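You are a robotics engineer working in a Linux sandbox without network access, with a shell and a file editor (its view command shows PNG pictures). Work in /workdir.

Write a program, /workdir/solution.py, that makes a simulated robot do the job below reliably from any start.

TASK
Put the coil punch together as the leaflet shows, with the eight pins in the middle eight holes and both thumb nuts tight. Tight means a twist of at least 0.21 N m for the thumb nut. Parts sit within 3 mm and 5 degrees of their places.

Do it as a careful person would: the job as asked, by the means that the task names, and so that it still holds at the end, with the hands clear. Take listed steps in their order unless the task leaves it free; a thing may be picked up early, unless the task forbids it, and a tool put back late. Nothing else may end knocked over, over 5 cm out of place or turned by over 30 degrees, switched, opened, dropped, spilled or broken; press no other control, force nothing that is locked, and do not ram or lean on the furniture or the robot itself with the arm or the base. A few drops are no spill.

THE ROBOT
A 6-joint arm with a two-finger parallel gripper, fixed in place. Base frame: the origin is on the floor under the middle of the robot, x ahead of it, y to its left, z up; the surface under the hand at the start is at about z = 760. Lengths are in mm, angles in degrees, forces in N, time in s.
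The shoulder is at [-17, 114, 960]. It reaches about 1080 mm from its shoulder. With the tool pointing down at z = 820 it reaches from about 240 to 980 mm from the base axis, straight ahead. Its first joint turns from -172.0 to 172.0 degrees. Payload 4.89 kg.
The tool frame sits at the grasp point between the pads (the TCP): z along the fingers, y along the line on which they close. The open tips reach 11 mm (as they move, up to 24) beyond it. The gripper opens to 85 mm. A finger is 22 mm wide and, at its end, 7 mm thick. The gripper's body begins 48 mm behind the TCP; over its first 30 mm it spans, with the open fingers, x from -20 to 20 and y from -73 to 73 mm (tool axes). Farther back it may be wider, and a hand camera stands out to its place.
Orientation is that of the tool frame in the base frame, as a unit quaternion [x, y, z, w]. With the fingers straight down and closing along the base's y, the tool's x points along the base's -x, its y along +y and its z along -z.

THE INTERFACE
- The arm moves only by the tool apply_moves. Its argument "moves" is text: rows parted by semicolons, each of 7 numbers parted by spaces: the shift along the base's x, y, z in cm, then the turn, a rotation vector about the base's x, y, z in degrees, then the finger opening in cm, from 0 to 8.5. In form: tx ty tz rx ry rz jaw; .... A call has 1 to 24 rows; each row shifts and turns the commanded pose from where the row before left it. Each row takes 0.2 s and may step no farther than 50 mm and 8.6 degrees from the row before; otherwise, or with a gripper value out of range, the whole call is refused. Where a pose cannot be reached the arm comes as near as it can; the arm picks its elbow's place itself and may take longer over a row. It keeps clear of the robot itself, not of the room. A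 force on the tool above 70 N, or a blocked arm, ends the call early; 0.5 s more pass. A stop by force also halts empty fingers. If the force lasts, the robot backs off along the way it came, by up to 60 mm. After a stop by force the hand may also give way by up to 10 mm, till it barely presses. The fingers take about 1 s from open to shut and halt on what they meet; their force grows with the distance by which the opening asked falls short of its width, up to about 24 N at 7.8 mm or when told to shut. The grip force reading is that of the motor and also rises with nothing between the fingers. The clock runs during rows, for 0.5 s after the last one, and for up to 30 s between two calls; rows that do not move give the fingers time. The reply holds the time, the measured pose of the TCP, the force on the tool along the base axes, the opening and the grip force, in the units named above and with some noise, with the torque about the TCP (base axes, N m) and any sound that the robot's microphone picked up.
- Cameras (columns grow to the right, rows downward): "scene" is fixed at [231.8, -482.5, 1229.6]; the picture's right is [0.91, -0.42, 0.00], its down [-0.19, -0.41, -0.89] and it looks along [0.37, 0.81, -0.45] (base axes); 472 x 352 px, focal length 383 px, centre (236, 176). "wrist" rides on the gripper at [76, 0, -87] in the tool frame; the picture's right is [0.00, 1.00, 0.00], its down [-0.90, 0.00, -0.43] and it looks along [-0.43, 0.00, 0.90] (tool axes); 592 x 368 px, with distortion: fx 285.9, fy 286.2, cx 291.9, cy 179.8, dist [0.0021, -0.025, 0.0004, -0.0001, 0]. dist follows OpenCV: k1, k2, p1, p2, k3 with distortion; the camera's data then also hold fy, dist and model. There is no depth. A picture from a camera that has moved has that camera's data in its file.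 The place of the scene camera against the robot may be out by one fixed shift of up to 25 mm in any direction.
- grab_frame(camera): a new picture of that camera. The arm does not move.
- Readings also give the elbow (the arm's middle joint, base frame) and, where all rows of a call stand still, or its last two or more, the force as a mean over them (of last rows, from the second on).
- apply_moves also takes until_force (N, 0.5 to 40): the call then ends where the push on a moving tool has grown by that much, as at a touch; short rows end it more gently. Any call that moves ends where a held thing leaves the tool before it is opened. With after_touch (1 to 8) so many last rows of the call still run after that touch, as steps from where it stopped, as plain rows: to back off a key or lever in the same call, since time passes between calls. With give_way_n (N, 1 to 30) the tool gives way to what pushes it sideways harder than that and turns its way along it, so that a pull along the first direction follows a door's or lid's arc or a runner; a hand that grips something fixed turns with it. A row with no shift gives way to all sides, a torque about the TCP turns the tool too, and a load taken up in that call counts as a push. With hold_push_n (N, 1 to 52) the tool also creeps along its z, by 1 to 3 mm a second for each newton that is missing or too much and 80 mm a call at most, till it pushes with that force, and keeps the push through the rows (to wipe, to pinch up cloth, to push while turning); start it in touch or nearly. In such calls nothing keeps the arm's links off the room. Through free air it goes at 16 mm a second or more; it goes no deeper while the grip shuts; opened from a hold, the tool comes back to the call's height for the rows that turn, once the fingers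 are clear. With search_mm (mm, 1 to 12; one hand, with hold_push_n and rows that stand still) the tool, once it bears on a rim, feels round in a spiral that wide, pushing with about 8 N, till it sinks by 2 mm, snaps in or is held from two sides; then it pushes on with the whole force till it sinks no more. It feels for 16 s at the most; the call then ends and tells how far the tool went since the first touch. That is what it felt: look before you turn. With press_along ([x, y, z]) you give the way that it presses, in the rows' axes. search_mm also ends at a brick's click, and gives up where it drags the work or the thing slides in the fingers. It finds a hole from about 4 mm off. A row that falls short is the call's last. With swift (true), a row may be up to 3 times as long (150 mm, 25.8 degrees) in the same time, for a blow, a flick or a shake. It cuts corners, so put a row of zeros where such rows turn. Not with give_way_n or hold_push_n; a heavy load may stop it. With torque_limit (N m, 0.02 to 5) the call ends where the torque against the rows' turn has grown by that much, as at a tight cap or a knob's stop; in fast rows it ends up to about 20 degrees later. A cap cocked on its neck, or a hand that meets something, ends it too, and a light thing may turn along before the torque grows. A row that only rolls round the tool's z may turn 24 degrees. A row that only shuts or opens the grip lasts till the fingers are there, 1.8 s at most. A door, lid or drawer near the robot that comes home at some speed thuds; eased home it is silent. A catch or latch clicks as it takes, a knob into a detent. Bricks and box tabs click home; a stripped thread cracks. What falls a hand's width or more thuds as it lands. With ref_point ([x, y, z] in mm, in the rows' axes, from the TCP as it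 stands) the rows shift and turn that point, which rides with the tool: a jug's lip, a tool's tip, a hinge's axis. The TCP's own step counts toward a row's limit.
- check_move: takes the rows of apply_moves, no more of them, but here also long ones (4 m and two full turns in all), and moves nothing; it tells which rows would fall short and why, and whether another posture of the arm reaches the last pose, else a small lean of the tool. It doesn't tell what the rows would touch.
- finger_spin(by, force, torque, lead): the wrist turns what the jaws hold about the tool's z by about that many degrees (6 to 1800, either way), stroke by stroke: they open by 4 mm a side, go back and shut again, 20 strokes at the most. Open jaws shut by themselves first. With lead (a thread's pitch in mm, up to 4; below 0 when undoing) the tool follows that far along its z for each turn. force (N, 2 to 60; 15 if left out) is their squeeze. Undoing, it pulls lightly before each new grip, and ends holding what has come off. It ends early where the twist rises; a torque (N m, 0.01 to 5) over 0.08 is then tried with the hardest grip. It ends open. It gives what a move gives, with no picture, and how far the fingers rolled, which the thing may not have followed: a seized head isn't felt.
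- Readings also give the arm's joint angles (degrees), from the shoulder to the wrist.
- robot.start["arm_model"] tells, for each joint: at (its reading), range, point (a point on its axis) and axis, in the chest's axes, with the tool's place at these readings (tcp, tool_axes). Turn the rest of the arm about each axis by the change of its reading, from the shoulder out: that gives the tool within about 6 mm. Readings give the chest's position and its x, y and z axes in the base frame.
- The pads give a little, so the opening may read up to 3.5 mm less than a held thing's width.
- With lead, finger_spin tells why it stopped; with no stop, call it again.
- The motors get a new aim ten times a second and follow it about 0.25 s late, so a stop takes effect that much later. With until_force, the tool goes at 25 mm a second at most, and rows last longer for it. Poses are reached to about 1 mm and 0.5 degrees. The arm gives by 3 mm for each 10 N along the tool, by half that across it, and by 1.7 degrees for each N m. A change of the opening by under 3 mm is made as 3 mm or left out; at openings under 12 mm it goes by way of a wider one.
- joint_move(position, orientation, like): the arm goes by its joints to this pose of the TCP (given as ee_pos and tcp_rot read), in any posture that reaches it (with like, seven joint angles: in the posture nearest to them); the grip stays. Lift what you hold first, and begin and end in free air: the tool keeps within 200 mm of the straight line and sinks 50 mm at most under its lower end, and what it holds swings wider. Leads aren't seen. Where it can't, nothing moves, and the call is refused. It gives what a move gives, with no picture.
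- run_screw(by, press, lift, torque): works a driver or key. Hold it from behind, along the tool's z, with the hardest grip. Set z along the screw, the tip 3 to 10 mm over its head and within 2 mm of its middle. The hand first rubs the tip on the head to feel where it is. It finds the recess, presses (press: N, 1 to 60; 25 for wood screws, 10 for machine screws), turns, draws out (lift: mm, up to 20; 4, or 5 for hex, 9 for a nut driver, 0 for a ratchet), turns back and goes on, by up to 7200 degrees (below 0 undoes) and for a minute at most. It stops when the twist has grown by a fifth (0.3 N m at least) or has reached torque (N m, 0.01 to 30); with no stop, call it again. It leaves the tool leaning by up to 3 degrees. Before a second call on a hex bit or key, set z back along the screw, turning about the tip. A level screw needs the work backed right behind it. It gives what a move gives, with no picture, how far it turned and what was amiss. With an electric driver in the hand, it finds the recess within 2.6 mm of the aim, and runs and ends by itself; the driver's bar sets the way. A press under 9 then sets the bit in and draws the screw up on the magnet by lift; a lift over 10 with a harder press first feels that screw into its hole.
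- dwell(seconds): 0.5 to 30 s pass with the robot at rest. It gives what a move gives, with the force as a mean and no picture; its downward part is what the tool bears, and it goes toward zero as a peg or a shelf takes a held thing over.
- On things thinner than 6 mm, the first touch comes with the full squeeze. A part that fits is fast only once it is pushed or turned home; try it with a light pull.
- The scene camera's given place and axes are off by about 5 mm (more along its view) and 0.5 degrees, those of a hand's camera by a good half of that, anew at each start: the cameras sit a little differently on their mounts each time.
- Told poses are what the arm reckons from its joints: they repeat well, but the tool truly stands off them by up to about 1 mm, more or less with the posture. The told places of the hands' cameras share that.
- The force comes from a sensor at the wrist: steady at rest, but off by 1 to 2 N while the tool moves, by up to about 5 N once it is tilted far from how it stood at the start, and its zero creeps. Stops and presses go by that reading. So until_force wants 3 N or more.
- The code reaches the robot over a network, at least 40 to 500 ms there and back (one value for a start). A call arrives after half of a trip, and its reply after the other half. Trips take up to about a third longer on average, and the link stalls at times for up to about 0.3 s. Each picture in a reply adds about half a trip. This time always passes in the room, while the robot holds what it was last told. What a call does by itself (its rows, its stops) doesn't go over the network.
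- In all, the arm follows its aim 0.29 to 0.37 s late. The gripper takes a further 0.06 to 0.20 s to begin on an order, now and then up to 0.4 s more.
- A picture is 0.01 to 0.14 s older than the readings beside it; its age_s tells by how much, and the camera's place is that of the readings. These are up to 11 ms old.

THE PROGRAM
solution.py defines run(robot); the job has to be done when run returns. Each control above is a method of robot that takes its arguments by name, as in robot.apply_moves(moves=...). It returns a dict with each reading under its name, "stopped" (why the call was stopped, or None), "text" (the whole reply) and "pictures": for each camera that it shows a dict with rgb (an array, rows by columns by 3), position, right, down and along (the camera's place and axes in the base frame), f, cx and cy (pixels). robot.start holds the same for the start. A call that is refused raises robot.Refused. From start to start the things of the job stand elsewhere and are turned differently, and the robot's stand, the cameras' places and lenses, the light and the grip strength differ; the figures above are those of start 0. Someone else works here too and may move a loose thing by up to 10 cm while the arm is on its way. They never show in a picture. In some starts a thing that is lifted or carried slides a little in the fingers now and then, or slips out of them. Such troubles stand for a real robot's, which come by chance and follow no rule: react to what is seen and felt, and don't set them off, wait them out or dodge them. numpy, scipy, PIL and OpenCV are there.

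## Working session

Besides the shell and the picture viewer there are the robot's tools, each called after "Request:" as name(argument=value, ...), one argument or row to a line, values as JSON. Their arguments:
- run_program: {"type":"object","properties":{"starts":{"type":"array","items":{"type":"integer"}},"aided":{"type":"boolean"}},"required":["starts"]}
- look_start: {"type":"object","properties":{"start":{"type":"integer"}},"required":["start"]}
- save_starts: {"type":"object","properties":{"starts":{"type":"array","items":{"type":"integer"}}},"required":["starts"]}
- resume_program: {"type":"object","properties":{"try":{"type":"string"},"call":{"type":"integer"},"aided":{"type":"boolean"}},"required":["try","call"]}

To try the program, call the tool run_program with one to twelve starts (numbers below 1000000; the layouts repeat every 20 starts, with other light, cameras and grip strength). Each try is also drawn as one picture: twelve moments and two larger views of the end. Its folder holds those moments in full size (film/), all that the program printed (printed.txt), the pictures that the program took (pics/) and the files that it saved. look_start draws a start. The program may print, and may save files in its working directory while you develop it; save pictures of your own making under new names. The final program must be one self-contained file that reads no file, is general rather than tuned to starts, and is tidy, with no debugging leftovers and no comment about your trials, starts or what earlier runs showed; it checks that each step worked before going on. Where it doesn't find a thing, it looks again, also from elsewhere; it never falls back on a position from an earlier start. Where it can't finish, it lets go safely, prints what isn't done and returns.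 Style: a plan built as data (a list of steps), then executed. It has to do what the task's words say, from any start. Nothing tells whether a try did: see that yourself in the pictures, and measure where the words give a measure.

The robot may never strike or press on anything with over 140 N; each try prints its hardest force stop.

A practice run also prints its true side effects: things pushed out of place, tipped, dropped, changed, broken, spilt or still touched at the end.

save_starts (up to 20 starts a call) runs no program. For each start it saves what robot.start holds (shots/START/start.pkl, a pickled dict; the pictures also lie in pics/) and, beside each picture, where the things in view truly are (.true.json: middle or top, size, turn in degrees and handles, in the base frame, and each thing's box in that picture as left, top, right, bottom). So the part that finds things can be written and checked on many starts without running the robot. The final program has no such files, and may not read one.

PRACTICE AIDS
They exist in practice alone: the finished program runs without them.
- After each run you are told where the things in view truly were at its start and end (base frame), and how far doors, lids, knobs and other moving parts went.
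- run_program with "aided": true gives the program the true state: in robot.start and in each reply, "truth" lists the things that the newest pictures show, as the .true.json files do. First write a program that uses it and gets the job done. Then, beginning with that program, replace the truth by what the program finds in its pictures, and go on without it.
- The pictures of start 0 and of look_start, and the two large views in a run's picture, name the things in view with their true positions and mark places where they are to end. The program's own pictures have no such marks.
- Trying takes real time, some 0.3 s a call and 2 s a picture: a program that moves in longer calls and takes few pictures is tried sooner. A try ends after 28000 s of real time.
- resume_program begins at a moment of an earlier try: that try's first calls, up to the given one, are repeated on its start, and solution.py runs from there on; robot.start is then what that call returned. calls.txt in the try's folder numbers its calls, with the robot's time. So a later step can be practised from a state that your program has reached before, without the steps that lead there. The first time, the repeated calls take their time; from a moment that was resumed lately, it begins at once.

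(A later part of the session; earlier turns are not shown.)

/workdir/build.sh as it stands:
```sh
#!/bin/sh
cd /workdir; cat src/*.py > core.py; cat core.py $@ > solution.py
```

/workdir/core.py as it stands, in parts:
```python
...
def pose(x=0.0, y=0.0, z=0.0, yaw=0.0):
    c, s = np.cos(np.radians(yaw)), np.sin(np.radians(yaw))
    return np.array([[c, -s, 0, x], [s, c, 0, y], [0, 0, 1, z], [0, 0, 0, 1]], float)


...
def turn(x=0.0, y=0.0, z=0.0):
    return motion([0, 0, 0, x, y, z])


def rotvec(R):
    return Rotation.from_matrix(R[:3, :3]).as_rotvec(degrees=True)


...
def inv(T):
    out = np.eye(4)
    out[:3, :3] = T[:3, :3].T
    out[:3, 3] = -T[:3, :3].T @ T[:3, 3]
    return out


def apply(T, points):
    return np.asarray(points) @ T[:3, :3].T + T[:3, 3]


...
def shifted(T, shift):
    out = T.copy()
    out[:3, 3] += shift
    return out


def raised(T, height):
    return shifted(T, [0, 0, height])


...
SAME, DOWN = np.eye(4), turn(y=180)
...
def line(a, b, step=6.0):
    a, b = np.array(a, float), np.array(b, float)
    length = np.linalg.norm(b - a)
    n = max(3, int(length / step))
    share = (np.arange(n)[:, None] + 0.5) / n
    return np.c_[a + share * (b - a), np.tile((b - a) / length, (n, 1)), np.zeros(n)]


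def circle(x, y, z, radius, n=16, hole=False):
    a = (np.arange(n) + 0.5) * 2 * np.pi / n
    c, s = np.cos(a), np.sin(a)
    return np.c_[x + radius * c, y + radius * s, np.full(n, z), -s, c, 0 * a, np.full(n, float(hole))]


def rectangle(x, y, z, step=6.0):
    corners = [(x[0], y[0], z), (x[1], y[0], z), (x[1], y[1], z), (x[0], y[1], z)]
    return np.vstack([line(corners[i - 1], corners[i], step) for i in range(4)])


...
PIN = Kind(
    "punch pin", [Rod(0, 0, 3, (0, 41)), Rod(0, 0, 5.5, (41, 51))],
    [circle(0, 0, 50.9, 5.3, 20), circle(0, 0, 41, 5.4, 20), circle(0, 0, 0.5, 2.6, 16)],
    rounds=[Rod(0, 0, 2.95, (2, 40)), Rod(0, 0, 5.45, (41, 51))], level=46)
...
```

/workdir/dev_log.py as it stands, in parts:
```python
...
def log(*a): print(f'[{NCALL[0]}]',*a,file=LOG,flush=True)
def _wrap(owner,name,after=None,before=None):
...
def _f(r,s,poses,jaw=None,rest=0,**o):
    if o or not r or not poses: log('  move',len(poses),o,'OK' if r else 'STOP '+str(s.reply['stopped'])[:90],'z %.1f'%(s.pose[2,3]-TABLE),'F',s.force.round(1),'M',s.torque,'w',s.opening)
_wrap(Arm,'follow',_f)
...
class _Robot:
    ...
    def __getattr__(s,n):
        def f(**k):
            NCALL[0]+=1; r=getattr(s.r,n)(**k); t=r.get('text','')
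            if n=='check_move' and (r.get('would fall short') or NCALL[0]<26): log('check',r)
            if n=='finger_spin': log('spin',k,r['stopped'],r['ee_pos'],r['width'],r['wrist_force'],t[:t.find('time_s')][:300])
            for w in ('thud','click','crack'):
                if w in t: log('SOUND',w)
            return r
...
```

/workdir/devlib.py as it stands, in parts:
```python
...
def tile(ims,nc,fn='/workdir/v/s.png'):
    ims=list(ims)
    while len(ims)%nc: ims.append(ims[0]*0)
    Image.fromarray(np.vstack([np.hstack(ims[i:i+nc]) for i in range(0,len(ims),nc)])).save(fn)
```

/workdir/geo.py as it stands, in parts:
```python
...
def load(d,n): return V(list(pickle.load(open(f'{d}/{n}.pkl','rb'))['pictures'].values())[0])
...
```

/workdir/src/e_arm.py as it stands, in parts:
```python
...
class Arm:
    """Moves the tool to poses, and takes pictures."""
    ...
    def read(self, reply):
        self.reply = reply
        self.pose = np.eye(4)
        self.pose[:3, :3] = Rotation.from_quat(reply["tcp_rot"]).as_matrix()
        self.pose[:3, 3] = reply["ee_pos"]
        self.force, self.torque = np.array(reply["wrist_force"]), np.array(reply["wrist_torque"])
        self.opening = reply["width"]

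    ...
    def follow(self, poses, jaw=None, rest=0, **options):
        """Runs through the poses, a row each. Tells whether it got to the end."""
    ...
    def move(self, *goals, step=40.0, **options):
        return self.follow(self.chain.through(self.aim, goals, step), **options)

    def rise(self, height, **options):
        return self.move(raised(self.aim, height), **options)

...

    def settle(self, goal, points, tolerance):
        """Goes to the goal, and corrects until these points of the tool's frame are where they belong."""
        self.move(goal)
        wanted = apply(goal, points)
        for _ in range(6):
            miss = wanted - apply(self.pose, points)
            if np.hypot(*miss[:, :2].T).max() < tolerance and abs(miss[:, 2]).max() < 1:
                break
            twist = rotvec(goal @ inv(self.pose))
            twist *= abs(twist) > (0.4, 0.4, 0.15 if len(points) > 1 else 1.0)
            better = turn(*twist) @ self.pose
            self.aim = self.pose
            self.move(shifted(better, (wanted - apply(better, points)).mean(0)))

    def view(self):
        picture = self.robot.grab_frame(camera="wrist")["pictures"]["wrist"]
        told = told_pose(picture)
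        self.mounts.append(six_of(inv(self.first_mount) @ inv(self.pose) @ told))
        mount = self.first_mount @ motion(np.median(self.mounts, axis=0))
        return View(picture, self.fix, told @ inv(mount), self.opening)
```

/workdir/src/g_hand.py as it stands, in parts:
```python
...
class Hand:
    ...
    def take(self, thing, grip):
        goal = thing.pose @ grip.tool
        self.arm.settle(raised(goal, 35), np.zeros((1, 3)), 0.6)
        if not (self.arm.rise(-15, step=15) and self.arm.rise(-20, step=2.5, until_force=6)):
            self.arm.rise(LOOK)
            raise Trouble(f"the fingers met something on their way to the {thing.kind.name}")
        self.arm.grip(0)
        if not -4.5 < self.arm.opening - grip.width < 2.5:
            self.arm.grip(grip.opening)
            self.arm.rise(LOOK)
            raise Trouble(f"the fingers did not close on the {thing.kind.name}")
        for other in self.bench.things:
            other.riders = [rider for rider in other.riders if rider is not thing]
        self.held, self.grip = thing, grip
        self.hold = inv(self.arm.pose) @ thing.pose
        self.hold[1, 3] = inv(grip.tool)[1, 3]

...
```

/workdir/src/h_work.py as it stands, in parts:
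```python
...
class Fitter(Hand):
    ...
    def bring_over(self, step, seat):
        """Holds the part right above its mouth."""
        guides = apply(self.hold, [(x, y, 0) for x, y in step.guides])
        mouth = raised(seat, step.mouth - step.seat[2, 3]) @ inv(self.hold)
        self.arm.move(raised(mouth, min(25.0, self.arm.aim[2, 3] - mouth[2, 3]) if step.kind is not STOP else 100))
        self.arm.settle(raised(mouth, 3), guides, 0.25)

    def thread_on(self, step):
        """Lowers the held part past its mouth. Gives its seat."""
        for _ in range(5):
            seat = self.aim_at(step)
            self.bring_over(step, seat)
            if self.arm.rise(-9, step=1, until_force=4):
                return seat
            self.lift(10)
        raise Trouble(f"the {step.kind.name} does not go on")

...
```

```bash
cd /workdir && grep -m1 -o "stopped in row.*" runs/011_start15/log.txt; cat > dev_x2.py <<'EOF'

np.set_printoptions(precision=2,suppress=True,linewidth=200)
def run(robot):
    arm=Arm(robot); L=open('log.txt','w')
    T=pose(700,215,930,0)@DOWN
    arm.move(raised(T,100),T,jaw=30)
    P0=arm.pose
    def e(): return np.r_[arm.pose[:3,3]-P0[:3,3],rotvec(arm.pose@inv(P0))]
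    for i in range(3):
        arm.read(robot.dwell(seconds=1)); print('dwell',e(),file=L)
    for ax in range(3):
        out=[]
        for s in [.3]*8+[-.3]*12:
            d=np.zeros(3); d[ax]=s; arm.move(shifted(arm.aim,d)); out.append(np.r_[arm.aim[ax,3]-T[ax,3],e()])
        print(np.array(out).T,file=L)
        arm.move(T)
    rng=np.random.default_rng(1)
    for name,off in (('up6',[0,0,6]),('diag',[3,3,4]),('diag2',[-3,3,6])):
        out=[]
        for k in range(8):
            d=np.r_[rng.uniform(-1,1,2),0]; G=shifted(T,d)
            arm.follow([shifted(G,off)]*2+[G]); out.append(e()-np.r_[d,0,0,0])
        print(name,np.mean(out,0),np.std(out,0),file=L)
    out=[]
    for k in range(12):
        arm.rise(-1); out.append(e())
    print(np.array(out).T,file=L)
    L.close()
EOF
./build.sh dev_x2.py
```

```text
stopped in row 7: the force on the tool changed by as much as was asked; the commanded pos z 147.3 F [-0.7  0.1 -2.7] M [-0.01  0.01  0.01] w 34.1
```

Request:
run_program(
  starts=[15],
)

```text
start 15: the program ran to its end; ended at 110 s after 103 calls; force stops 0; side effects: none; picture: runs/012_start15/film.png
truly, at the start (base frame, mm): punch base middle [738.0, 215.0, 823.0], turned -91.0 degrees; chip tray middle [905.0, 34.0, 775.0], turned -177.0 degrees; paper stop middle [612.0, -22.0, 770.0], turned -5.0 degrees; stripper plate middle [663.0, 511.0, 777.0], turned -90.0 degrees; pin carrier middle [728.0, 511.0, 780.0], turned -90.0 degrees; pressure bar middle [510.0, 529.0, 770.0], turned 108.0 degrees; punch pin middle [687.0, 10.0, 790.0], turned -78.0 degrees; punch pin middle [693.0, -19.0, 790.0], turned -78.0 degrees; punch pin middle [699.0, -49.0, 790.0], turned -78.0 degrees; punch pin middle [705.0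, -78.0, 790.0], turned -78.0 degrees; punch pin middle [722.0, 17.0, 790.0], turned -78.0 degrees; punch pin middle [728.0, -12.0, 790.0], turned -78.0 degrees; punch pin middle [734.0, -41.0, 790.0], turned -78.0 degrees; punch pin middle [741.0, -71.0, 790.0], turned -78.0 degrees; die spring middle [467.0, -25.0, 772.0], turned -23.0 degrees; die spring middle [613.0, 333.0, 772.0], turned 9.0 degrees
truly, at the end (base frame, mm): punch base middle [738.0, 215.0, 823.0], turned -91.0 degrees; chip tray middle [905.0, 34.0, 775.0], turned -177.0 degrees; paper stop middle [612.0, -22.0, 770.0], turned -5.0 degrees; stripper plate middle [663.0, 511.0, 777.0], turned -90.0 degrees; pin carrier middle [728.0, 511.0, 780.0], turned -90.0 degrees; pressure bar middle [510.0, 529.0, 770.0], turned 108.0 degrees; punch pin middle [687.0, 10.0, 790.0], turned -78.0 degrees; punch pin middle [693.0, -19.0, 790.0], turned -78.0 degrees; punch pin middle [699.0, -49.0, 790.0], turned -78.0 degrees; punch pin middle [705.0, -78.0, 790.0], turned -78.0 degrees; punch pin middle [722.0, 17.0, 790.0], turned -78.0 degrees; punch pin middle [728.0, -12.0, 790.0], turned -78.0 degrees; punch pin middle [734.0, -41.0, 790.0], turned -78.0 degrees; punch pin middle [741.0, -71.0, 790.0], turned -78.0 degrees; die spring middle [467.0, -25.0, 772.0], turned -23.0 degrees; die spring middle [613.0, 333.0, 772.0], turned 9.0 degrees
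```

```bash
cd /workdir && cat runs/012_start15/log.txt
```

```text
dwell [-0.1 -0.1  0.1  0.   0.   0. ]
dwell [-0.1  -0.1   0.1   0.   -0.    0.11]
dwell [-0.1 -0.1  0.1  0.   0.   0. ]
[[ 0.3   0.6   0.9   1.2   1.5   1.8   2.1   2.4   2.1   1.8   1.5   1.2   0.9   0.6   0.3   0.   -0.3  -0.6  -0.9  -1.2 ]
 [-0.1   0.7   0.7   1.3   1.3   1.3   2.    2.    2.    2.    1.4   1.5   1.5   0.    0.    0.    0.    0.   -1.6  -1.6 ]
 [-0.1  -0.6  -0.6  -0.3  -0.4  -0.4  -0.7  -0.6  -0.6  -0.6   0.   -0.1  -0.1  -0.4  -0.4  -0.4  -0.4  -0.4  -0.6  -0.6 ]
 [ 0.1   0.    0.    0.1   0.1   0.1   0.    0.    0.    0.    0.   -0.1  -0.1  -0.3  -0.3  -0.3  -0.3  -0.3   0.    0.  ]
 [ 0.    0.    0.    0.    0.    0.    0.    0.    0.    0.    0.    0.    0.    0.    0.    0.    0.    0.    0.    0.  ]
 [ 0.   -0.   -0.   -0.   -0.   -0.   -0.   -0.   -0.   -0.   -0.   -0.   -0.   -0.   -0.   -0.   -0.   -0.   -0.   -0.  ]
 [ 0.    0.11  0.11  0.11  0.11  0.11  0.11  0.11  0.11  0.11  0.11  0.11  0.11  0.11  0.11  0.11  0.11  0.11  0.11  0.11]]
[[ 0.3   0.6   0.9   1.2   1.5   1.8   2.1   2.4   2.1   1.8   1.5   1.2   0.9   0.6   0.3   0.   -0.3  -0.6  -0.9  -1.2 ]
 [ 0.    0.   -0.2  -0.2  -0.2  -0.2   0.7  -0.3  -0.2  -0.3  -0.3  -0.3  -0.3   0.    0.    0.    0.    0.1   0.1   0.1 ]
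 [-0.3  -0.3   1.    0.7   0.7   0.7   1.9   2.1   2.1   1.    1.    1.    1.   -0.1   0.    0.    0.   -1.   -1.   -1.  ]
 [-0.1  -0.2  -0.1  -0.1  -0.1  -0.1  -0.1  -0.1  -0.1   0.    0.1   0.1   0.1   0.1   0.    0.1   0.1  -0.2  -0.3  -0.2 ]
 [ 0.    0.    0.    0.    0.    0.    0.    0.    0.    0.    0.    0.    0.    0.    0.    0.    0.    0.    0.    0.  ]
 [-0.   -0.    0.    0.   -0.    0.   -0.   -0.    0.   -0.   -0.   -0.   -0.    0.   -0.   -0.   -0.   -0.   -0.   -0.  ]
 [ 0.11  0.11  0.    0.    0.11  0.    0.11  0.11  0.    0.11  0.11  0.11  0.11  0.    0.11  0.11  0.11  0.11  0.11  0.11]]
[[ 0.3   0.6   0.9   1.2   1.5   1.8   2.1   2.4   2.1   1.8   1.5   1.2   0.9   0.6   0.3   0.   -0.3  -0.6  -0.9  -1.2 ]
 [ 0.1   0.5   0.5   0.5   0.5   0.5   0.5   0.5   0.5   0.5   0.5   0.8   0.8   0.8   0.8   0.4   0.4   0.4   0.6   0.6 ]
 [-1.   -0.2  -0.2  -0.2  -0.2  -0.2  -0.2  -0.2  -0.2  -0.2  -0.2  -0.4  -0.4  -0.4  -0.4  -0.3  -0.3  -0.3  -0.2  -0.2 ]
 [-0.2   0.9   0.9   0.9   0.9   1.7   1.6   1.7   1.7   1.7   1.7   0.6   0.7   0.6   0.7  -0.4  -0.3  -0.3  -1.5  -1.4 ]
 [ 0.    0.    0.    0.    0.    0.    0.    0.    0.    0.    0.    0.    0.    0.    0.    0.    0.    0.    0.    0.  ]
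 [-0.   -0.   -0.   -0.   -0.   -0.   -0.   -0.   -0.   -0.   -0.   -0.   -0.   -0.   -0.   -0.   -0.   -0.   -0.   -0.  ]
 [ 0.11  0.11  0.11  0.11  0.11  0.11  0.11  0.11  0.11  0.11  0.11  0.11  0.11  0.11  0.11  0.11  0.11  0.11  0.11  0.11]]
up6 [-0.12 -0.42 -0.25  0.   -0.    0.11] [0.3  0.34 0.21 0.   0.   0.  ]
diag [-0.05 -0.64 -0.26  0.   -0.    0.11] [0.23 0.24 0.05 0.   0.   0.  ]
diag2 [ 0.12 -0.54  0.03  0.   -0.    0.11] [0.25 0.26 0.12 0.   0.   0.  ]
[[  0.1    0.1   -0.1   -0.1   -0.1   -0.2   -0.1   -0.3   -0.2   -0.2   -0.3    0.  ]
 [  0.4    0.4    0.3    0.3    0.6    0.3    0.5    0.4    0.5    0.4    0.5    0.5 ]
 [ -1.    -1.9   -3.    -4.    -5.3   -6.3   -7.2   -8.2   -9.2  -10.2  -11.1  -12.4 ]
 [  0.     0.     0.     0.     0.     0.     0.     0.     0.     0.     0.     0.  ]
 [ -0.    -0.    -0.    -0.    -0.    -0.    -0.    -0.    -0.    -0.    -0.    -0.  ]
 [  0.11   0.11   0.11   0.11   0.11   0.11   0.11   0.11   0.11   0.11   0.11   0.11]]
```

```bash
cd /workdir && cat > dev_x2.py <<'EOF'

import pickle
def run(robot):
    arm=Arm(robot)
    T=pose(700,215,930,20)@DOWN
    arm.move(raised(T,100),T,jaw=30)
    rng=np.random.default_rng(1); out={}
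    for name in ('pos','yaw','tilt'):
        o=[]
        for k in range(110 if name=='pos' else 60):
            d=np.zeros(6)
            if name=='pos': d[:2]=rng.uniform(-2,2,2)
            if name=='yaw': d[5]=rng.uniform(-1.5,1.5)
            if name=='tilt': d[3:5]=rng.uniform(-1,1,2)
            G=turn(*d[3:])@T; G[:3,3]=T[:3,3]+d[:3]
            arm.follow([G],rest=1); o.append(np.r_[d,arm.pose[:3,3]-T[:3,3],rotvec(arm.pose@inv(T)),arm.reply['joint angles']])
        out[name]=np.array(o)
    out['text']=arm.reply['text']
    pickle.dump(out,open('q.pkl','wb'))
EOF
./build.sh dev_x2.py
```

```text
(no output)
```

Request:
run_program(
  starts=[15],
)

```text
start 15: the program ran to its end; ended at 265 s after 231 calls; force stops 0; side effects: none; picture: runs/013_start15/film.png
truly, at the start (base frame, mm): punch base middle [738.0, 215.0, 823.0], turned -91.0 degrees; chip tray middle [905.0, 34.0, 775.0], turned -177.0 degrees; paper stop middle [612.0, -22.0, 770.0], turned -5.0 degrees; stripper plate middle [663.0, 511.0, 777.0], turned -90.0 degrees; pin carrier middle [728.0, 511.0, 780.0], turned -90.0 degrees; pressure bar middle [510.0, 529.0, 770.0], turned 108.0 degrees; punch pin middle [687.0, 10.0, 790.0], turned -78.0 degrees; punch pin middle [693.0, -19.0, 790.0], turned -78.0 degrees; punch pin middle [699.0, -49.0, 790.0], turned -78.0 degrees; punch pin middle [705.0, -78.0, 790.0], turned -78.0 degrees; punch pin middle [722.0, 17.0, 790.0], turned -78.0 degrees; punch pin middle [728.0, -12.0, 790.0], turned -78.0 degrees; punch pin middle [734.0, -41.0, 790.0], turned -78.0 degrees; punch pin middle [741.0, -71.0, 790.0], turned -78.0 degrees; die spring middle [467.0, -25.0, 772.0], turned -23.0 degrees; die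 spring middle [613.0, 333.0, 772.0], turned 9.0 degrees
truly, at the end (base frame, mm): punch base middle [738.0, 215.0, 823.0], turned -91.0 degrees; chip tray middle [905.0, 34.0, 775.0], turned -177.0 degrees; paper stop middle [612.0, -22.0, 770.0], turned -5.0 degrees; stripper plate middle [663.0, 511.0, 777.0], turned -90.0 degrees; pin carrier middle [728.0, 511.0, 780.0], turned -90.0 degrees; pressure bar middle [510.0, 529.0, 770.0], turned 108.0 degrees; punch pin middle [687.0, 10.0, 790.0], turned -78.0 degrees; punch pin middle [693.0, -19.0, 790.0], turned -78.0 degrees; punch pin middle [699.0, -49.0, 790.0], turned -78.0 degrees; punch pin middle [705.0, -78.0, 790.0], turned -78.0 degrees; punch pin middle [722.0, 17.0, 790.0], turned -78.0 degrees; punch pin middle [728.0, -12.0, 790.0], turned -78.0 degrees; punch pin middle [734.0, -41.0, 790.0], turned -78.0 degrees; punch pin middle [741.0, -71.0, 790.0], turned -78.0 degrees; die spring middle [467.0, -25.0, 772.0], turned -23.0 degrees; die spring middle [613.0, 333.0, 772.0], turned 9.0 degrees
```

```bash
cd /workdir && cat > t_a.py <<'EOF'
from devlib import *
q=pickle.load(open('runs/013_start15/q.pkl','rb'))
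def plot(x,y,r,t,x2=None,y2=None):
    im=np.full((400,400,3),255,np.uint8); f=lambda a,b:(int(200+a/r*190),int(200-b/r*190))
    for i in range(len(x)):
        if x2 is not None: cv2.line(im,f(x[i],y[i]),f(x2[i],y2[i]),(200,200,200),1)
    for a,b in zip(x,y): cv2.circle(im,f(a,b),3,(255,0,0),-1)
    cv2.putText(im,t+f' +-{r}',(5,15),0,.5,(0,0,0)); cv2.rectangle(im,(0,0),(399,399),(0,0,0)); return im
p,y,t=q['pos'],q['yaw'],q['tilt']
tile([plot(p[:,6],p[:,7],3,'pos',p[:,0],p[:,1]),plot(y[:,5],y[:,11],2,'yaw cmd/got'),plot(t[:,9],t[:,10],1.5,'tilt',t[:,3],t[:,4]),plot(y[:,6],y[:,7],3,'pos in yaw'),plot(t[:,6],t[:,7],3,'pos in tilt'),plot(p[:,6],p[:,8],3,'x z')],3)
print(q['text'])
EOF
python3 t_a.py
```

```text
time_s: 264.6
ee_pos: [699.7, 214.8, 930.6]
tcp_rot: [-0.172, 0.985, -0.005, 0.002]
wrist_force: [-0.5, -0.3, 0.1]
wrist_torque: [0.02, -0.08, 0.01]
width: 30.0
finger_force: 0.0
joint angles: [7.3, 28.6, 0.0, 85.6, 114.4, 90.6, -12.5]
elbow: [261.1, 32.9, 1333.1]
joints allow a turn about the tool's z of: [180.0, -160.0]
chest position: [0.2, -0.0, 960.0]
chest axes: [[1.0, 0.0, 0.0], [0.0, 1.0, 0.0], [0.0, 0.0, 1.0]]
```

View /workdir/v/s.png

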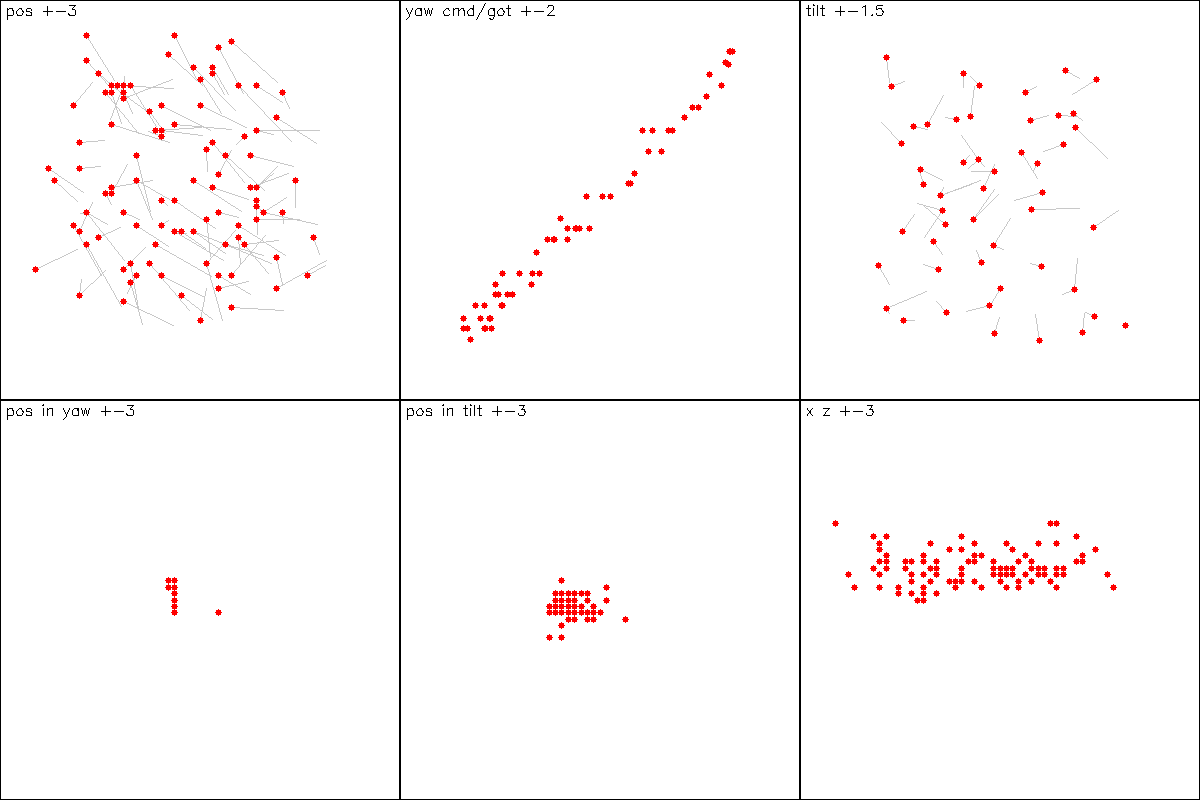

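```bash
cd /workdir && cat > t_a.py <<'EOF'
from devlib import *
np.set_printoptions(precision=2)
q=pickle.load(open('runs/013_start15/q.pkl','rb'))
p,y,t=q['pos'],q['yaw'],q['tilt']
e=p[:,6:9]-p[:,:3]; print(e.mean(0),e.std(0)); e-=e.mean(0)
st=np.diff(p[:,:3],axis=0); n=np.linalg.norm(st,axis=1); mv=np.diff(p[:,6:9],axis=0)
print('autocorr',[np.corrcoef(e[1:,i],e[:-1,i])[0,1].round(2) for i in range(3)])
u=st/n[:,None]; al=(e[1:]*u).sum(1); cr=np.cross(u,e[1:])[:,2]
for a,b in ((0,.7),(.7,1.2),(1.2,2),(2,3),(3,6)):
    m=(n>a)&(n<=b); print(a,b,m.sum(),'along',al[m].mean().round(2),al[m].std().round(2),'cross',cr[m].std().round(2),'z',e[1:,2][m].std().round(2))
print(np.c_[st[:,:2],mv,e[1:]][:40])
print(np.c_[y[:,5],y[:,11],y[:,11]-y[:,5]][:30].T)
EOF
python3 t_a.py
```

```text
[-0.42  0.23  0.51] [0.29 0.36 0.26]
autocorr [np.float64(-0.1), np.float64(0.17), np.float64(0.68)]
0 0.7 10 along -0.05 0.26 cross 0.39 z 0.27
0.7 1.2 18 along -0.26 0.28 cross 0.23 z 0.17
1.2 2 35 along -0.02 0.28 cross 0.3 z 0.28
2 3 31 along -0.13 0.37 cross 0.28 z 0.23
3 6 15 along 0.04 0.36 cross 0.32 z 0.25
[[-1.47 -0.01 -1.3  -0.1   0.1   0.04  0.18  0.19]
 [ 0.67 -2.1   0.8  -1.9  -0.2   0.17  0.38 -0.01]
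 [ 2.06 -0.06  2.3  -0.5   0.2   0.4  -0.07  0.19]
 [-1.11 -1.53 -1.6  -1.3   0.   -0.08  0.16  0.19]
 [ 0.82  2.04  0.7   2.2  -0.3  -0.2   0.32 -0.11]
 [-1.7   1.   -1.5   1.1   0.5  -0.    0.42  0.39]
 [-0.11 -1.34  0.1  -1.1  -0.3   0.2   0.66  0.09]
 [-0.68 -0.2  -0.8  -0.9   0.1   0.08 -0.04  0.19]
 [ 0.28 -0.56  0.    0.    0.   -0.2   0.52  0.19]
 [ 2.19  0.07  2.2  -0.5   0.   -0.19 -0.05  0.19]
 [-1.06  2.8  -0.8   3.3   0.    0.07  0.45  0.19]
 [ 1.91 -1.02  1.6  -1.3  -0.1  -0.23  0.17  0.09]
 [-1.68 -1.79 -1.1  -1.6  -0.1   0.35  0.36 -0.01]
 [-1.52  2.77 -1.9   2.9   0.   -0.03  0.49 -0.01]
 [ 1.42 -3.42  1.2  -3.8  -0.1  -0.25  0.11 -0.11]
 [ 0.43  2.64  0.2   2.4   0.2  -0.48 -0.14  0.09]
 [-0.04  0.56  0.6   0.9  -0.1   0.16  0.2  -0.01]
 [-2.29 -1.55 -2.6  -1.6  -0.1  -0.14  0.16 -0.11]
 [ 1.68 -1.86  1.6  -1.5  -0.1  -0.22  0.52 -0.21]
 [ 0.73  3.16  0.7   3.1   0.2  -0.25  0.46 -0.01]
 [-0.19 -2.37 -0.3  -2.6   0.2  -0.36  0.23  0.19]
 [ 0.99  1.    1.4   0.3  -0.2   0.06 -0.47 -0.01]
 [-1.32  0.97 -1.6   1.3   0.   -0.23 -0.14 -0.01]
 [-1.45  0.27 -0.6   0.7   0.1   0.62  0.29  0.09]
 [ 2.14 -0.13  1.2  -0.3  -0.1  -0.32  0.12 -0.01]
 [-1.97  0.06 -1.4   0.2   0.1   0.25  0.26  0.09]
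 [-0.   -2.88 -0.4  -2.4   0.   -0.15  0.74  0.09]
 [ 2.66  3.12  3.1   2.4   0.    0.29  0.03  0.09]
 [ 0.09 -1.56  0.2  -1.4   0.2   0.41  0.18  0.29]
 [-2.41 -1.86 -2.6  -1.6  -0.5   0.22  0.44 -0.21]
 [ 1.49  2.85  1.8   2.3   0.1   0.53 -0.11 -0.11]
 [ 0.76 -1.75 -0.1  -1.4   0.   -0.33  0.24 -0.11]
 [-2.48  1.43 -2.    0.5   0.2   0.15 -0.69  0.09]
 [ 2.36  1.3   1.9   2.4  -0.1  -0.3   0.42 -0.01]
 [-2.62 -1.93 -2.   -2.4   0.1   0.31 -0.06  0.09]
 [ 2.98 -0.24  2.4  -0.4  -0.2  -0.26 -0.22 -0.11]
 [-1.22 -1.59 -0.8  -0.7   0.    0.16  0.67 -0.11]
 [ 0.34  3.58  0.2   3.4   0.2   0.02  0.49  0.09]
 [ 0.61 -0.13  0.6  -0.6  -0.2   0.01  0.03 -0.11]
 [-0.67 -2.56 -0.3  -2.4   0.1   0.37  0.19 -0.01]]
[[-1.02  1.36 -1.04  0.03 -1.07  0.65 -0.67 -1.1  -1.36 -0.98 -0.92  0.11 -0.15  1.37  1.36  0.89  0.51  1.04  1.32 -1.43 -1.15 -0.42 -1.22  0.3  -0.72 -0.71 -0.64 -1.21  0.72  0.45]
 [-1.11  1.43 -1.11  0.04 -1.    0.51 -0.55 -1.   -1.47 -1.   -1.    0.04  0.04  1.56  1.56  0.87  0.51  0.98  1.45 -1.36 -1.36 -0.19 -1.36  0.17 -0.89 -0.77 -0.77 -1.36  0.73  0.73]
 [-0.09  0.07 -0.08  0.    0.07 -0.14  0.12  0.1  -0.11 -0.02 -0.08 -0.08  0.18  0.19  0.2  -0.02 -0.01 -0.06  0.13  0.07 -0.21  0.23 -0.14 -0.13 -0.17 -0.07 -0.14 -0.15  0.01  0.28]]
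```

```bash
cd /workdir && python3 - <<'EOF'
p='src/e_arm.py'; s=open(p).read()
a=s.index('    def settle('); b=s.index('    def view(self)')
s=s[:a]+'''    def settle(self, goal, point=(0, 0, 0), across=0.6, height=1.0, heading=1.0):
        """Brings a point of the tool's frame to where the goal has it, within these tolerances.

        The arm ignores tiny corrections, and lands a little differently after each larger one. So it
        steps aside and comes back, aiming off by its mean error, till it happens to land well.
        """
        self.move(goal)
        errors = []
        for _ in range(10):
            if (abs(rotvec(goal @ inv(self.pose))) < (0.45, 0.45, heading)).all():
                break
            errors.append(rotvec(self.pose @ inv(self.aim)))
            aim = turn(*-np.mean(errors, axis=0)) @ goal
            aim[:3, 3] = self.aim[:3, 3]
            self.follow([aim @ pose(yaw=1.2), aim], rest=1)
        errors = []
        for attempt in range(24):
            miss = apply(goal, point) - apply(self.pose, point)
            if np.hypot(*miss[:2]) < across * (1 + attempt / 20) and abs(miss[2]) < height * (1 + attempt / 20):
                break
            errors.append(self.aim[:3, 3] + miss)
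            aim = self.aim.copy()
            aim[:3, 3] = np.mean(errors, axis=0)
            self.follow([shifted(aim, [1.5, 1.5, 1.5]), aim], rest=1)

'''+s[b:]
open(p,'w').write(s)
p='src/g_hand.py'; s=open(p).read()
s=s.replace("self.arm.settle(raised(goal, 35), np.zeros((1, 3)), 0.6)","self.arm.settle(raised(goal, 35), across=0.4, height=0.6, heading=0.3)")
open(p,'w').write(s)
p='src/h_work.py'; s=open(p).read()
s=s.replace('''        guides = apply(self.hold, [(x, y, 0) for x, y in step.guides])
''','')
s=s.replace("self.arm.settle(raised(mouth, 3), guides, 0.25)","self.arm.settle(raised(mouth, 3), self.hold[:3, 3], 0.2, heading=0.08 if step.kind.radius > 100 else 0.3)")
s=s.replace("if self.arm.rise(-9, step=1, until_force=4):","if self.arm.rise(-9, step=1, until_force=4 if step.kind is PIN else 7):")
open(p,'w').write(s)
p='dev_log.py'; s=open(p).read()
s=re.sub(r"_wrap\(Arm,'settle'.*\n","_wrap(Arm,'settle',lambda r,s,goal,point=(0,0,0),*a,**k:log('  settle',(apply(goal,point)-apply(s.pose,point)).ravel(),rotvec(goal@inv(s.pose))))\n",s) if (re:=__import__('re')) else s
s=s.replace("'STOP '+str(s.reply['stopped'])[:90]","'STOP '+str(s.reply['stopped']).replace('the force on the tool changed by as much as was asked','F').replace('stopped in ','')[:70]").replace(" or NCALL[0]<26","")
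s=s.replace("if n=='check_move' and (r.get('would fall short'))","if n=='check_move' and 'every row is in reach' not in t")
open(p,'w').write(s)
EOF
./build.sh dev_log.py; cat > lg <<'EOF'
#!/bin/sh
grep -v '\] view\|move 0 {} OK' /workdir/runs/$1*/log.txt | sed 's/^[^[]*\[/[/; s/  */ /g; s/\[ /[/g; s/ \]/]/g; s/.until_force.: //' | cut -c1-200
EOF
chmod +x lg
```

```text
(no output)
```

Request:
run_program(
  starts=[15],
)

```text
start 15: the program ran to its end; ended at 589 s after 400 calls; force stops 0; side effects: die pin2 is still touched; picture: runs/014_start15/film.png
truly, at the start (base frame, mm): punch base middle [738.0, 215.0, 823.0], turned -91.0 degrees; chip tray middle [905.0, 34.0, 775.0], turned -177.0 degrees; paper stop middle [612.0, -22.0, 770.0], turned -5.0 degrees; stripper plate middle [663.0, 511.0, 777.0], turned -90.0 degrees; pin carrier middle [728.0, 511.0, 780.0], turned -90.0 degrees; pressure bar middle [510.0, 529.0, 770.0], turned 108.0 degrees; punch pin middle [687.0, 10.0, 790.0], turned -78.0 degrees; punch pin middle [693.0, -19.0, 790.0], turned -78.0 degrees; punch pin middle [699.0, -49.0, 790.0], turned -78.0 degrees; punch pin middle [705.0, -78.0, 790.0], turned -78.0 degrees; punch pin middle [722.0, 17.0, 790.0], turned -78.0 degrees; punch pin middle [728.0, -12.0, 790.0], turned -78.0 degrees; punch pin middle [734.0, -41.0, 790.0], turned -78.0 degrees; punch pin middle [741.0, -71.0, 790.0], turned -78.0 degrees; die spring middle [467.0, -25.0, 772.0], turned -23.0 degrees; die spring middle [613.0, 333.0, 772.0], turned 9.0 degrees
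truly, at the end (base frame, mm): punch base middle [738.0, 215.0, 823.0], turned -91.0 degrees; chip tray middle [905.0, 34.0, 775.0], turned -177.0 degrees; paper stop middle [708.0, 278.0, 810.0], turned 89.0 degrees; stripper plate middle [764.0, 215.0, 806.0], turned -91.0 degrees; pin carrier middle [764.0, 215.0, 840.0], turned -91.0 degrees; pressure bar middle [510.0, 529.0, 770.0], turned 108.0 degrees; punch pin middle [765.0, 247.0, 831.0], turned 89.0 degrees; punch pin middle [764.0, 222.0, 831.0], turned 89.0 degrees; punch pin middle [764.0, 198.0, 881.0], turned 89.0 degrees; punch pin middle [705.0, -78.0, 790.0], turned -78.0 degrees; punch pin middle [765.0, 260.0, 831.0], turned 129.0 degrees; punch pin middle [764.0, 209.0, 831.0], turned 130.0 degrees; punch pin middle [741.0, -71.0, 790.0], turned -78.0 degrees; die spring middle [762.0, 117.0, 821.0], turned -14.0 degrees; thumb nut middle [597.0, -103.0, 767.0], turned -114.0 degrees; thumb nut middle [513.0, -180.0, 767.0], turned 131.0 degrees
paper stop on the dowels [-0.2   0.7  -0.4  -0.13 -0.   -0.09] 1.0 76
stripper plate on the posts [ 1.06 -0.25 -2.41 -0.03 -0.04  0.48] 0.12 227
spring 1 on its post [-0.03  0.04  0.66 -0.06 -0.02 -0.  ] 0.86 69
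spring 2 on its post [-0.44 -0.75 -0.25  0.04  0.12 -0.  ] 0.86 63
pin carrier on the springs [-0.75 -0.19 -0.52  0.05  0.13  0.12] 0.97 188
pin 1 in its hole [-1.02  1.01 -1.01 -0.19 -0.29  0.  ] 0.67 30
pin 2 in its hole [-1.04  0.65 -0.59 -0.14 -0.32  0.  ] 0.82 28
pin 3 in its hole [-1.25  0.44 -0.82 -0.15 -0.35  0.  ] 0.64 28
pin 4 in its hole [-1.03  0.84 -1.05 -0.16 -0.3   0.  ] 0.72 29
pin 5 in its hole [-1.03  0.65 -0.63 -0.22 -0.3   0.  ] 0.72 29
CRASH                                                                  ~^^^^^
  File "solution.py", line 1388, in put_on
    seat = self.thread_on(step)
  File "solution.py", line 1382, in thread_on
    raise Trouble(f"the {step.kind.name} does not go on")
<run_path>.Trouble: the punch pin does not go on
```

```bash
cd /workdir && ./lg 014 | sed -n '24,140p' | grep -v "until\|move 8 {6} OK" | cut -c1-165
```

```text
[84] fit weigh_up stripper plate [19] d [0.85 0.9 -0.05 0. -0.06 0.07] at [707.5 191.3 910.] -90.75 sup 0.80/162
[84] fit measure punch base [19] d [0.13 0.42 -0.43 0. 0. -0.11] at [738.8 215.3 759.6] -90.98 sup 0.98/167
[89] settle [0.13 -0.06 0.01] [0.02 0.25 0.04]
[90] move 9 {7} OK z 140.0 F [-2.9 -0.5 -2.5] M [-0.02 -0.01 0.08] w 34.1
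[91] move 19 {8} STOP row 6: F; the commanded pose now lies on the row's line, as far along z 128.8 F [-0.7 0.1 -2.8] M [-0.05 -0.07 0.07] w 34.1
[92] move 16 {8} STOP row 3: F; the commanded pose now lies on the row's line, as far along z 128.8 F [-0.3 -0.6 -2.3] M [0.03 -0.03 0.06] w 34.1
[93] move 16 {8} STOP row 3: F; the commanded pose now lies on the row's line, as far along z 128.8 F [-0.2 -0.7 -2.3] M [0.1 -0.03 0.03] w 34.1
[94] move 16 {8} STOP row 5: F; the commanded pose now lies on the row's line, as far along z 120.1 F [-0.5 -0.3 -1.3] M [0.01 -0.02 0.05] w 34.1
[95] move 5 {3} STOP row 2: F; the commanded pose now lies on the row's line, as far along z 120.1 F [-1. -0.5 -2.2] M [0.04 -0.1 0.08] w 34.1
[98] fit confirm stripper plate [20] d [1.06 -0.25 -2.41 -0.03 -0.04 0.48] at [763.5 213.8 800.2] -90.5 sup 0.12/227
[98] == spring 1 on its post t=146 cpu=18
[102] fit measure die spring [21] d [-0.46 0.64 -0.28 -0. 0. 0.] at [613.3 333.5 759.7] -100.0 sup 0.85/81
[106] settle [0.21 -0.22 -0.37] [0.11 0.02 -0.04]
[114] fit weigh_up die spring [22] d [-0. 0.56 -0.02 0.05 0. -0.] at [740.3 236.6 909.6] -91.11 sup 0.67/51
[114] fit weigh_up die spring [22] d [-0.1 0.42 -0.63 0.13 0.59 -0.] at [741. 236.8 908.2] -91.12 sup 0.57/51
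[114] fit measure punch base [22] d [-0.09 -0.24 -0.05 -0. 0. 0.08] at [738.6 215.4 759.6] -90.9 sup 0.74/141
[117] settle [0.02 0.16 0.12] [0.1 0.26 0.18]
[118] move 9 {7} OK z 155.9 F [-0.1 -0.3 -0.3] M [0.02 -0.03 0.01] w 17.5
[119] move 17 {8} OK z 89.2 F [-0.2 -0.8 -0.5] M [0.09 -0.04 0.01] w 17.5
[120] move 5 {3} STOP row 5: F; the commanded pose now lies on the row's line, as far along z 86.3 F [-0.7 0.4 0.4] M [-0.06 -0.13 0.01] w 17.5
[123] fit confirm die spring [23] d [-0.03 0.04 0.66 -0.06 -0.02 -0.] at [765.1 313. 809.2] -90.9 sup 0.86/69
[123] == spring 2 on its post t=184 cpu=19
[127] fit measure die spring [24] d [-0.33 0.34 0.08 -0. 0. -0.] at [466.8 -23.6 760.1] -100.0 sup 0.86/81
[131] settle [0.03 0.22 -0.11] [0. 0. 0.17]
[139] fit weigh_up die spring [25] d [-0.26 0.24 0.08 -0.01 0.25 0.] at [713.2 183.9 909.4] -91.01 sup 0.62/53
[139] fit weigh_up die spring [25] d [0.21 0.89 -0.5 -0.15 0.42 0.] at [714.2 184.4 908.] -91.01 sup 0.76/62
[139] fit measure punch base [25] d [0.01 0.24 0.06 0. -0. 0.12] at [738.8 215.4 759.6] -90.78 sup 0.96/134
[144] settle [-0.12 -0.05 0.13] [-0.18 0.07 -0.28]
[145] move 9 {7} OK z 157.3 F [-0.1 -0.5 0.1] M [0.05 -0.01 0.01] w 18.0
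[146] move 17 {8} OK z 90.9 F [-0.1 -0.6 -0.2] M [0.07 -0.05 0.02] w 18.0
[147] move 5 {3} OK z 86.2 F [-0.9 -0.3 2.2] M [0.05 -0.1 0.01] w 18.0
[150] fit confirm die spring [26] d [-0.44 -0.75 -0.25 0.04 0.12 -0.] at [761.7 117.5 808.4] -90.78 sup 0.86/63
[150] == pin carrier on the springs t=224 cpu=20
[154] fit measure pin carrier [27] d [-0.44 -0.08 -0.52 -0. -0. 0.09] at [728.7 511.6 773.5] -90.29 sup 1.00/203
[155] settle [0.11 -0. -0.35] [0.08 -0.08 -0.13]
[163] fit weigh_up pin carrier [28] d [0.53 0.86 -0.1 0.01 -0.14 -0.] at [708.3 191.4 910.8] -90.28 sup 0.92/161
[163] fit measure punch base [28] d [0.48 -0.28 0.31 0. -0. 0.47] at [738.5 214.9 759.9] -90.94 sup 0.97/65
[185] settle [0.17 -0.1 -0.04] [-0.14 0.34 -0.]
[186] move 9 {7} OK z 144.1 F [-0.6 -0.1 -2.] M [0.01 -0.08 0.] w 34.1
[187] move 11 {8} STOP row 6: F; the commanded pose now lies on the row's line, as far along z 131.6 F [-0.7 0. -0.7] M [-0.01 -0.04 0.02] w 34.1
[188] move 8 {8} STOP row 3: F; the commanded pose now lies on the row's line, as far along z 131.6 F [-0.2 -0.1 -0.6] M [0.02 -0.1 0.02] w 34.1
[189] move 8 {8} STOP row 3: F; the commanded pose now lies on the row's line, as far along z 131.6 F [-0.2 -0.3 -0.1] M [0.07 -0.1 0.04] w 34.1
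[190] move 8 {8} STOP row 3: F; the commanded pose now lies on the row's line, as far along z 131.6 F [-0.4 -0.1 -0.2] M [0.04 -0.13 -0.02] w 34.1
[191] move 5 {3} STOP row 4: F; the commanded pose now lies on the row's line, as far along z 131.6 F [-0.9 -0.3 -1.8] M [-0.05 -0.15 0.03] w 34.1
[194] fit confirm pin carrier [29] d [-0.75 -0.19 -0.52 0.05 0.13 0.12] at [763.3 215.3 833.4] -90.83 sup 0.97/188
[194] == pin 1 in its hole t=285 cpu=20
[199] fit measure punch pin [30] d [0.36 0.54 -0.35 -0. -0. 0.] at [722.4 18.6 763.7] 61.8 sup 0.77/48
[201] settle [-0.25 0.26 -0.15] [0.06 0.57 0.21]
[210] fit weigh_up punch pin [31] d [-1.16 0.35 -0.23 0.25 -0.19 -0.] at [765.5 259.9 857.2] -91.15 sup 0.79/58
[210] fit measure pin carrier [31] d [0.19 -0.16 -0.07 0. -0. 0.12] at [763.4 215.1 833.9] -90.82 sup 0.96/107
[219] settle [-0.1 -0.13 -0.23] [0.09 -0.19 -0.13]
[220] move 9 {4} OK z 146.6 F [-1. -0.1 0.3] M [0. -0.11 0.01] w 10.8
[221] move 9 {8} OK z 114.0 F [-1.1 -0.3 0.3] M [0.02 -0.12 0.01] w 10.8
[222] move 5 {3} STOP row 5: F; the commanded pose now lies on the row's line, as far along z 111.3 F [-1.2 0. 0.9] M [0. -0.19 0.] w 10.8
[225] fit confirm punch pin [32] d [-1.02 1.01 -1.01 -0.19 -0.29 0.] at [765.3 259.9 803.9] -90.94 sup 0.67/30
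[225] == pin 2 in its hole t=334 cpu=21
[229] fit measure punch pin [33] d [0.2 -0.56 -0.18 0. -0. 0.] at [687. 10.8 763.8] 101.8 sup 0.82/50
[230] settle [-0.18 -0.28 -0.18] [0.16 0.02 -0.29]
[239] fit weigh_up punch pin [34] d [-0.76 0.57 -0.01 0.68 -0.9 0.] at [765.4 248.3 858.1] -90.96 sup 0.78/59
[239] fit measure pin carrier [34] d [-0.26 -0.13 0.27 0. -0. -0.26] at [764. 215.3 834.1] -91.07 sup 0.92/109
[243] settle [0.1 0.1 -0.12] [-0.24 -0.16 -0.13]
[244] move 9 {4} OK z 147.2 F [0.1 -0.1 -0.1] M [0. 0.01 0.01] w 10.8
[245] move 9 {8} OK z 114.5 F [-0.5 0.2 -0.1] M [-0.04 -0.09 0.03] w 10.8
[246] move 5 {3} STOP row 5: F; the commanded pose now lies on the row's line, as far along z 111.7 F [-0.3 -0.3 0.2] M [0.01 -0.08 0.01] w 10.8
[249] fit confirm punch pin [35] d [-1.04 0.65 -0.59 -0.14 -0.32 0.] at [764.7 247.3 804.3] -90.94 sup 0.82/28
[249] == pin 3 in its hole t=373 cpu=22
[254] fit measure punch pin [36] d [1.21 0.28 -0.32 0. -0. 0.] at [728.7 -11.1 763.7] 61.8 sup 0.77/48
[262] settle [-0.11 0.25 -0.02] [-0.35 -0.08 -0.05]
[271] fit weigh_up punch pin [37] d [-1.08 0.84 -0.19 0.41 -0.38 -0.] at [764.9 235.5 858.] -91.05 sup 0.81/57
[271] fit measure pin carrier [37] d [0.03 0.2 -0.32 0. -0. 0.11] at [764.2 215.3 833.8] -90.97 sup 0.96/107
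[277] settle [0.04 -0.06 0.65] [-0.01 -0.15 0.05]
[278] move 9 {4} OK z 146.4 F [-0.5 0.1 0.4] M [-0.03 -0.02 0.02] w 10.8
[279] move 8 {8} OK z 114.6 F [-0.2 0. 0.7] M [-0.04 -0.01 0.03] w 10.8
[280] move 5 {3} STOP row 5: F; the commanded pose now lies on the row's line, as far along z 111.6 F [-0.3 0. 0.6] M [0.01 -0.04 0.03] w 10.8
[283] fit confirm punch pin [38] d [-1.25 0.44 -0.82 -0.15 -0.35 0.] at [764.3 234.8 804.1] -90.94 sup 0.64/28
[283] == pin 4 in its hole t=426 cpu=23
[287] fit measure punch pin [39] d [0.43 0.36 -0.16 -0. -0. 0.] at [693.2 -18.3 763.8] 101.8 sup 0.76/50
[289] settle [0.08 -0.01 0.14] [-0.06 -0.25 -0.22]
[298] fit weigh_up punch pin [40] d [-0.95 0.66 0. 0.35 -0.36 -0.] at [764.8 222.2 858.6] -90.88 sup 0.82/57
[298] fit measure pin carrier [40] d [-0.06 -0.01 -0.05 0. -0. 0.05] at [764.2 215.3 833.7] -90.92 sup 0.97/105
[301] settle [0.15 0.06 -0.27] [0.19 0.28 -0.05]
[302] move 9 {4} OK z 145.8 F [0.1 -0.3 -0.2] M [0.01 0.07 0.] w 10.8
[303] move 9 {8} OK z 113.5 F [-1.3 -1. 0.5] M [0.02 -0.08 0.03] w 10.8
[304] move 5 {3} STOP row 5: F; the commanded pose now lies on the row's line, as far along z 111.2 F [-0.9 -0.6 1.1] M [0.05 -0.09 0.03] w 10.8
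[307] fit confirm punch pin [41] d [-1.03 0.84 -1.05 -0.16 -0.3 0.] at [764.5 221.9 803.9] -90.94 sup 0.72/29
[307] == pin 5 in its hole t=464 cpu=23
[312] fit measure punch pin [42] d [0.22 0.31 -0.32 0. -0. 0.] at [734.8 -40.4 763.7] 61.8 sup 0.79/48
[314] settle [-0.35 0.09 0.08] [0.26 0.02 -0.05]
[323] fit weigh_up punch pin [43] d [-1.04 0.36 -0.34 0.36 0.24 -0.] at [763.2 211.1 858.1] -90.92 sup 0.70/57
[323] fit measure pin carrier [43] d [-0.24 -0.2 -0.19 0. -0. 0.03] at [764. 215.6 833.6] -90.89 sup 0.99/106
[330] settle [0.15 0. -0.07] [0.05 -0.23 0.13]
[331] move 9 {4} OK z 146.1 F [-0.3 -0.6 0.5] M [0.05 -0.04 0.01] w 10.8
[332] move 9 {8} OK z 113.4 F [-0.5 -1. -0.4] M [0.06 -0.07 0.01] w 10.8
[333] move 5 {3} STOP row 5: F; the commanded pose now lies on the row's line, as far along z 111.8 F [-0.6 -0.6 0.5] M [0.06 -0.11 0.01] w 10.8
[336] fit confirm punch pin [44] d [-1.03 0.65 -0.63 -0.22 -0.3 0.] at [764.1 209.2 804.3] -90.94 sup 0.72/29
[336] == pin 6 in its hole t=510 cpu=24
[340] fit measure punch pin [45] d [0.38 0.27 -0.05 0. -0. 0.] at [699.4 -47.7 764.] 101.8 sup 0.72/50
[342] settle [-0.29 -0.1 -0.15] [0.16 0.02 0.19]
[351] fit weigh_up punch pin [46] d [-0.55 -0.03 -0.33 0.67 1.96 0.] at [765.8 195.1 858.5] -90.83 sup 0.70/54
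[351] fit measure pin carrier [46] d [0.26 0.36 0.21 0. -0. -0.03] at [764.4 215.3 833.8] -90.92 sup 1.00/91
[358] settle [-0.13 0.06 0.25] [-0.06 0.23 -0.13]
[359] move 9 {4} STOP row 7: F; the commanded pose now lies on the row's line, as far along z 153.4 F [-0.2 -0.5 1.] M [0.05 -0.05 0.02] w 10.8
[363] fit weigh_up punch pin [47] d [-0.13 0.35 0.08 0.2 -0.07 -0.] at [763.6 196.3 857.5] -90.74 sup 0.62/56
[363] fit weigh_up punch pin [47] d [0.43 0.33 -0.78 0.14 0.68 -0.] at [763.5 190.3 855.4] -90.6 sup 0.56/57
[363] fit measure pin carrier [47] d [0.04 -0.29 -0.08 0. -0. 0.03] at [764.1 215.3 833.7] -90.9 sup 0.99/86
[369] settle [0.02 -0.19 0.14] [-0.05 -0.3 -0.11]
[370] move 9 {4} STOP row 7: F; the commanded pose now lies on the row's line, as far along z 153.5 F [0.3 -0.4 -0.2] M [0.05 0. 0.01] w 10.8
[374] fit weigh_up punch pin [48] d [-0.1 0.11 0. 0.21 0.17 0.] at [763.5 195.4 857.8] -90.75 sup 0.68/57
```

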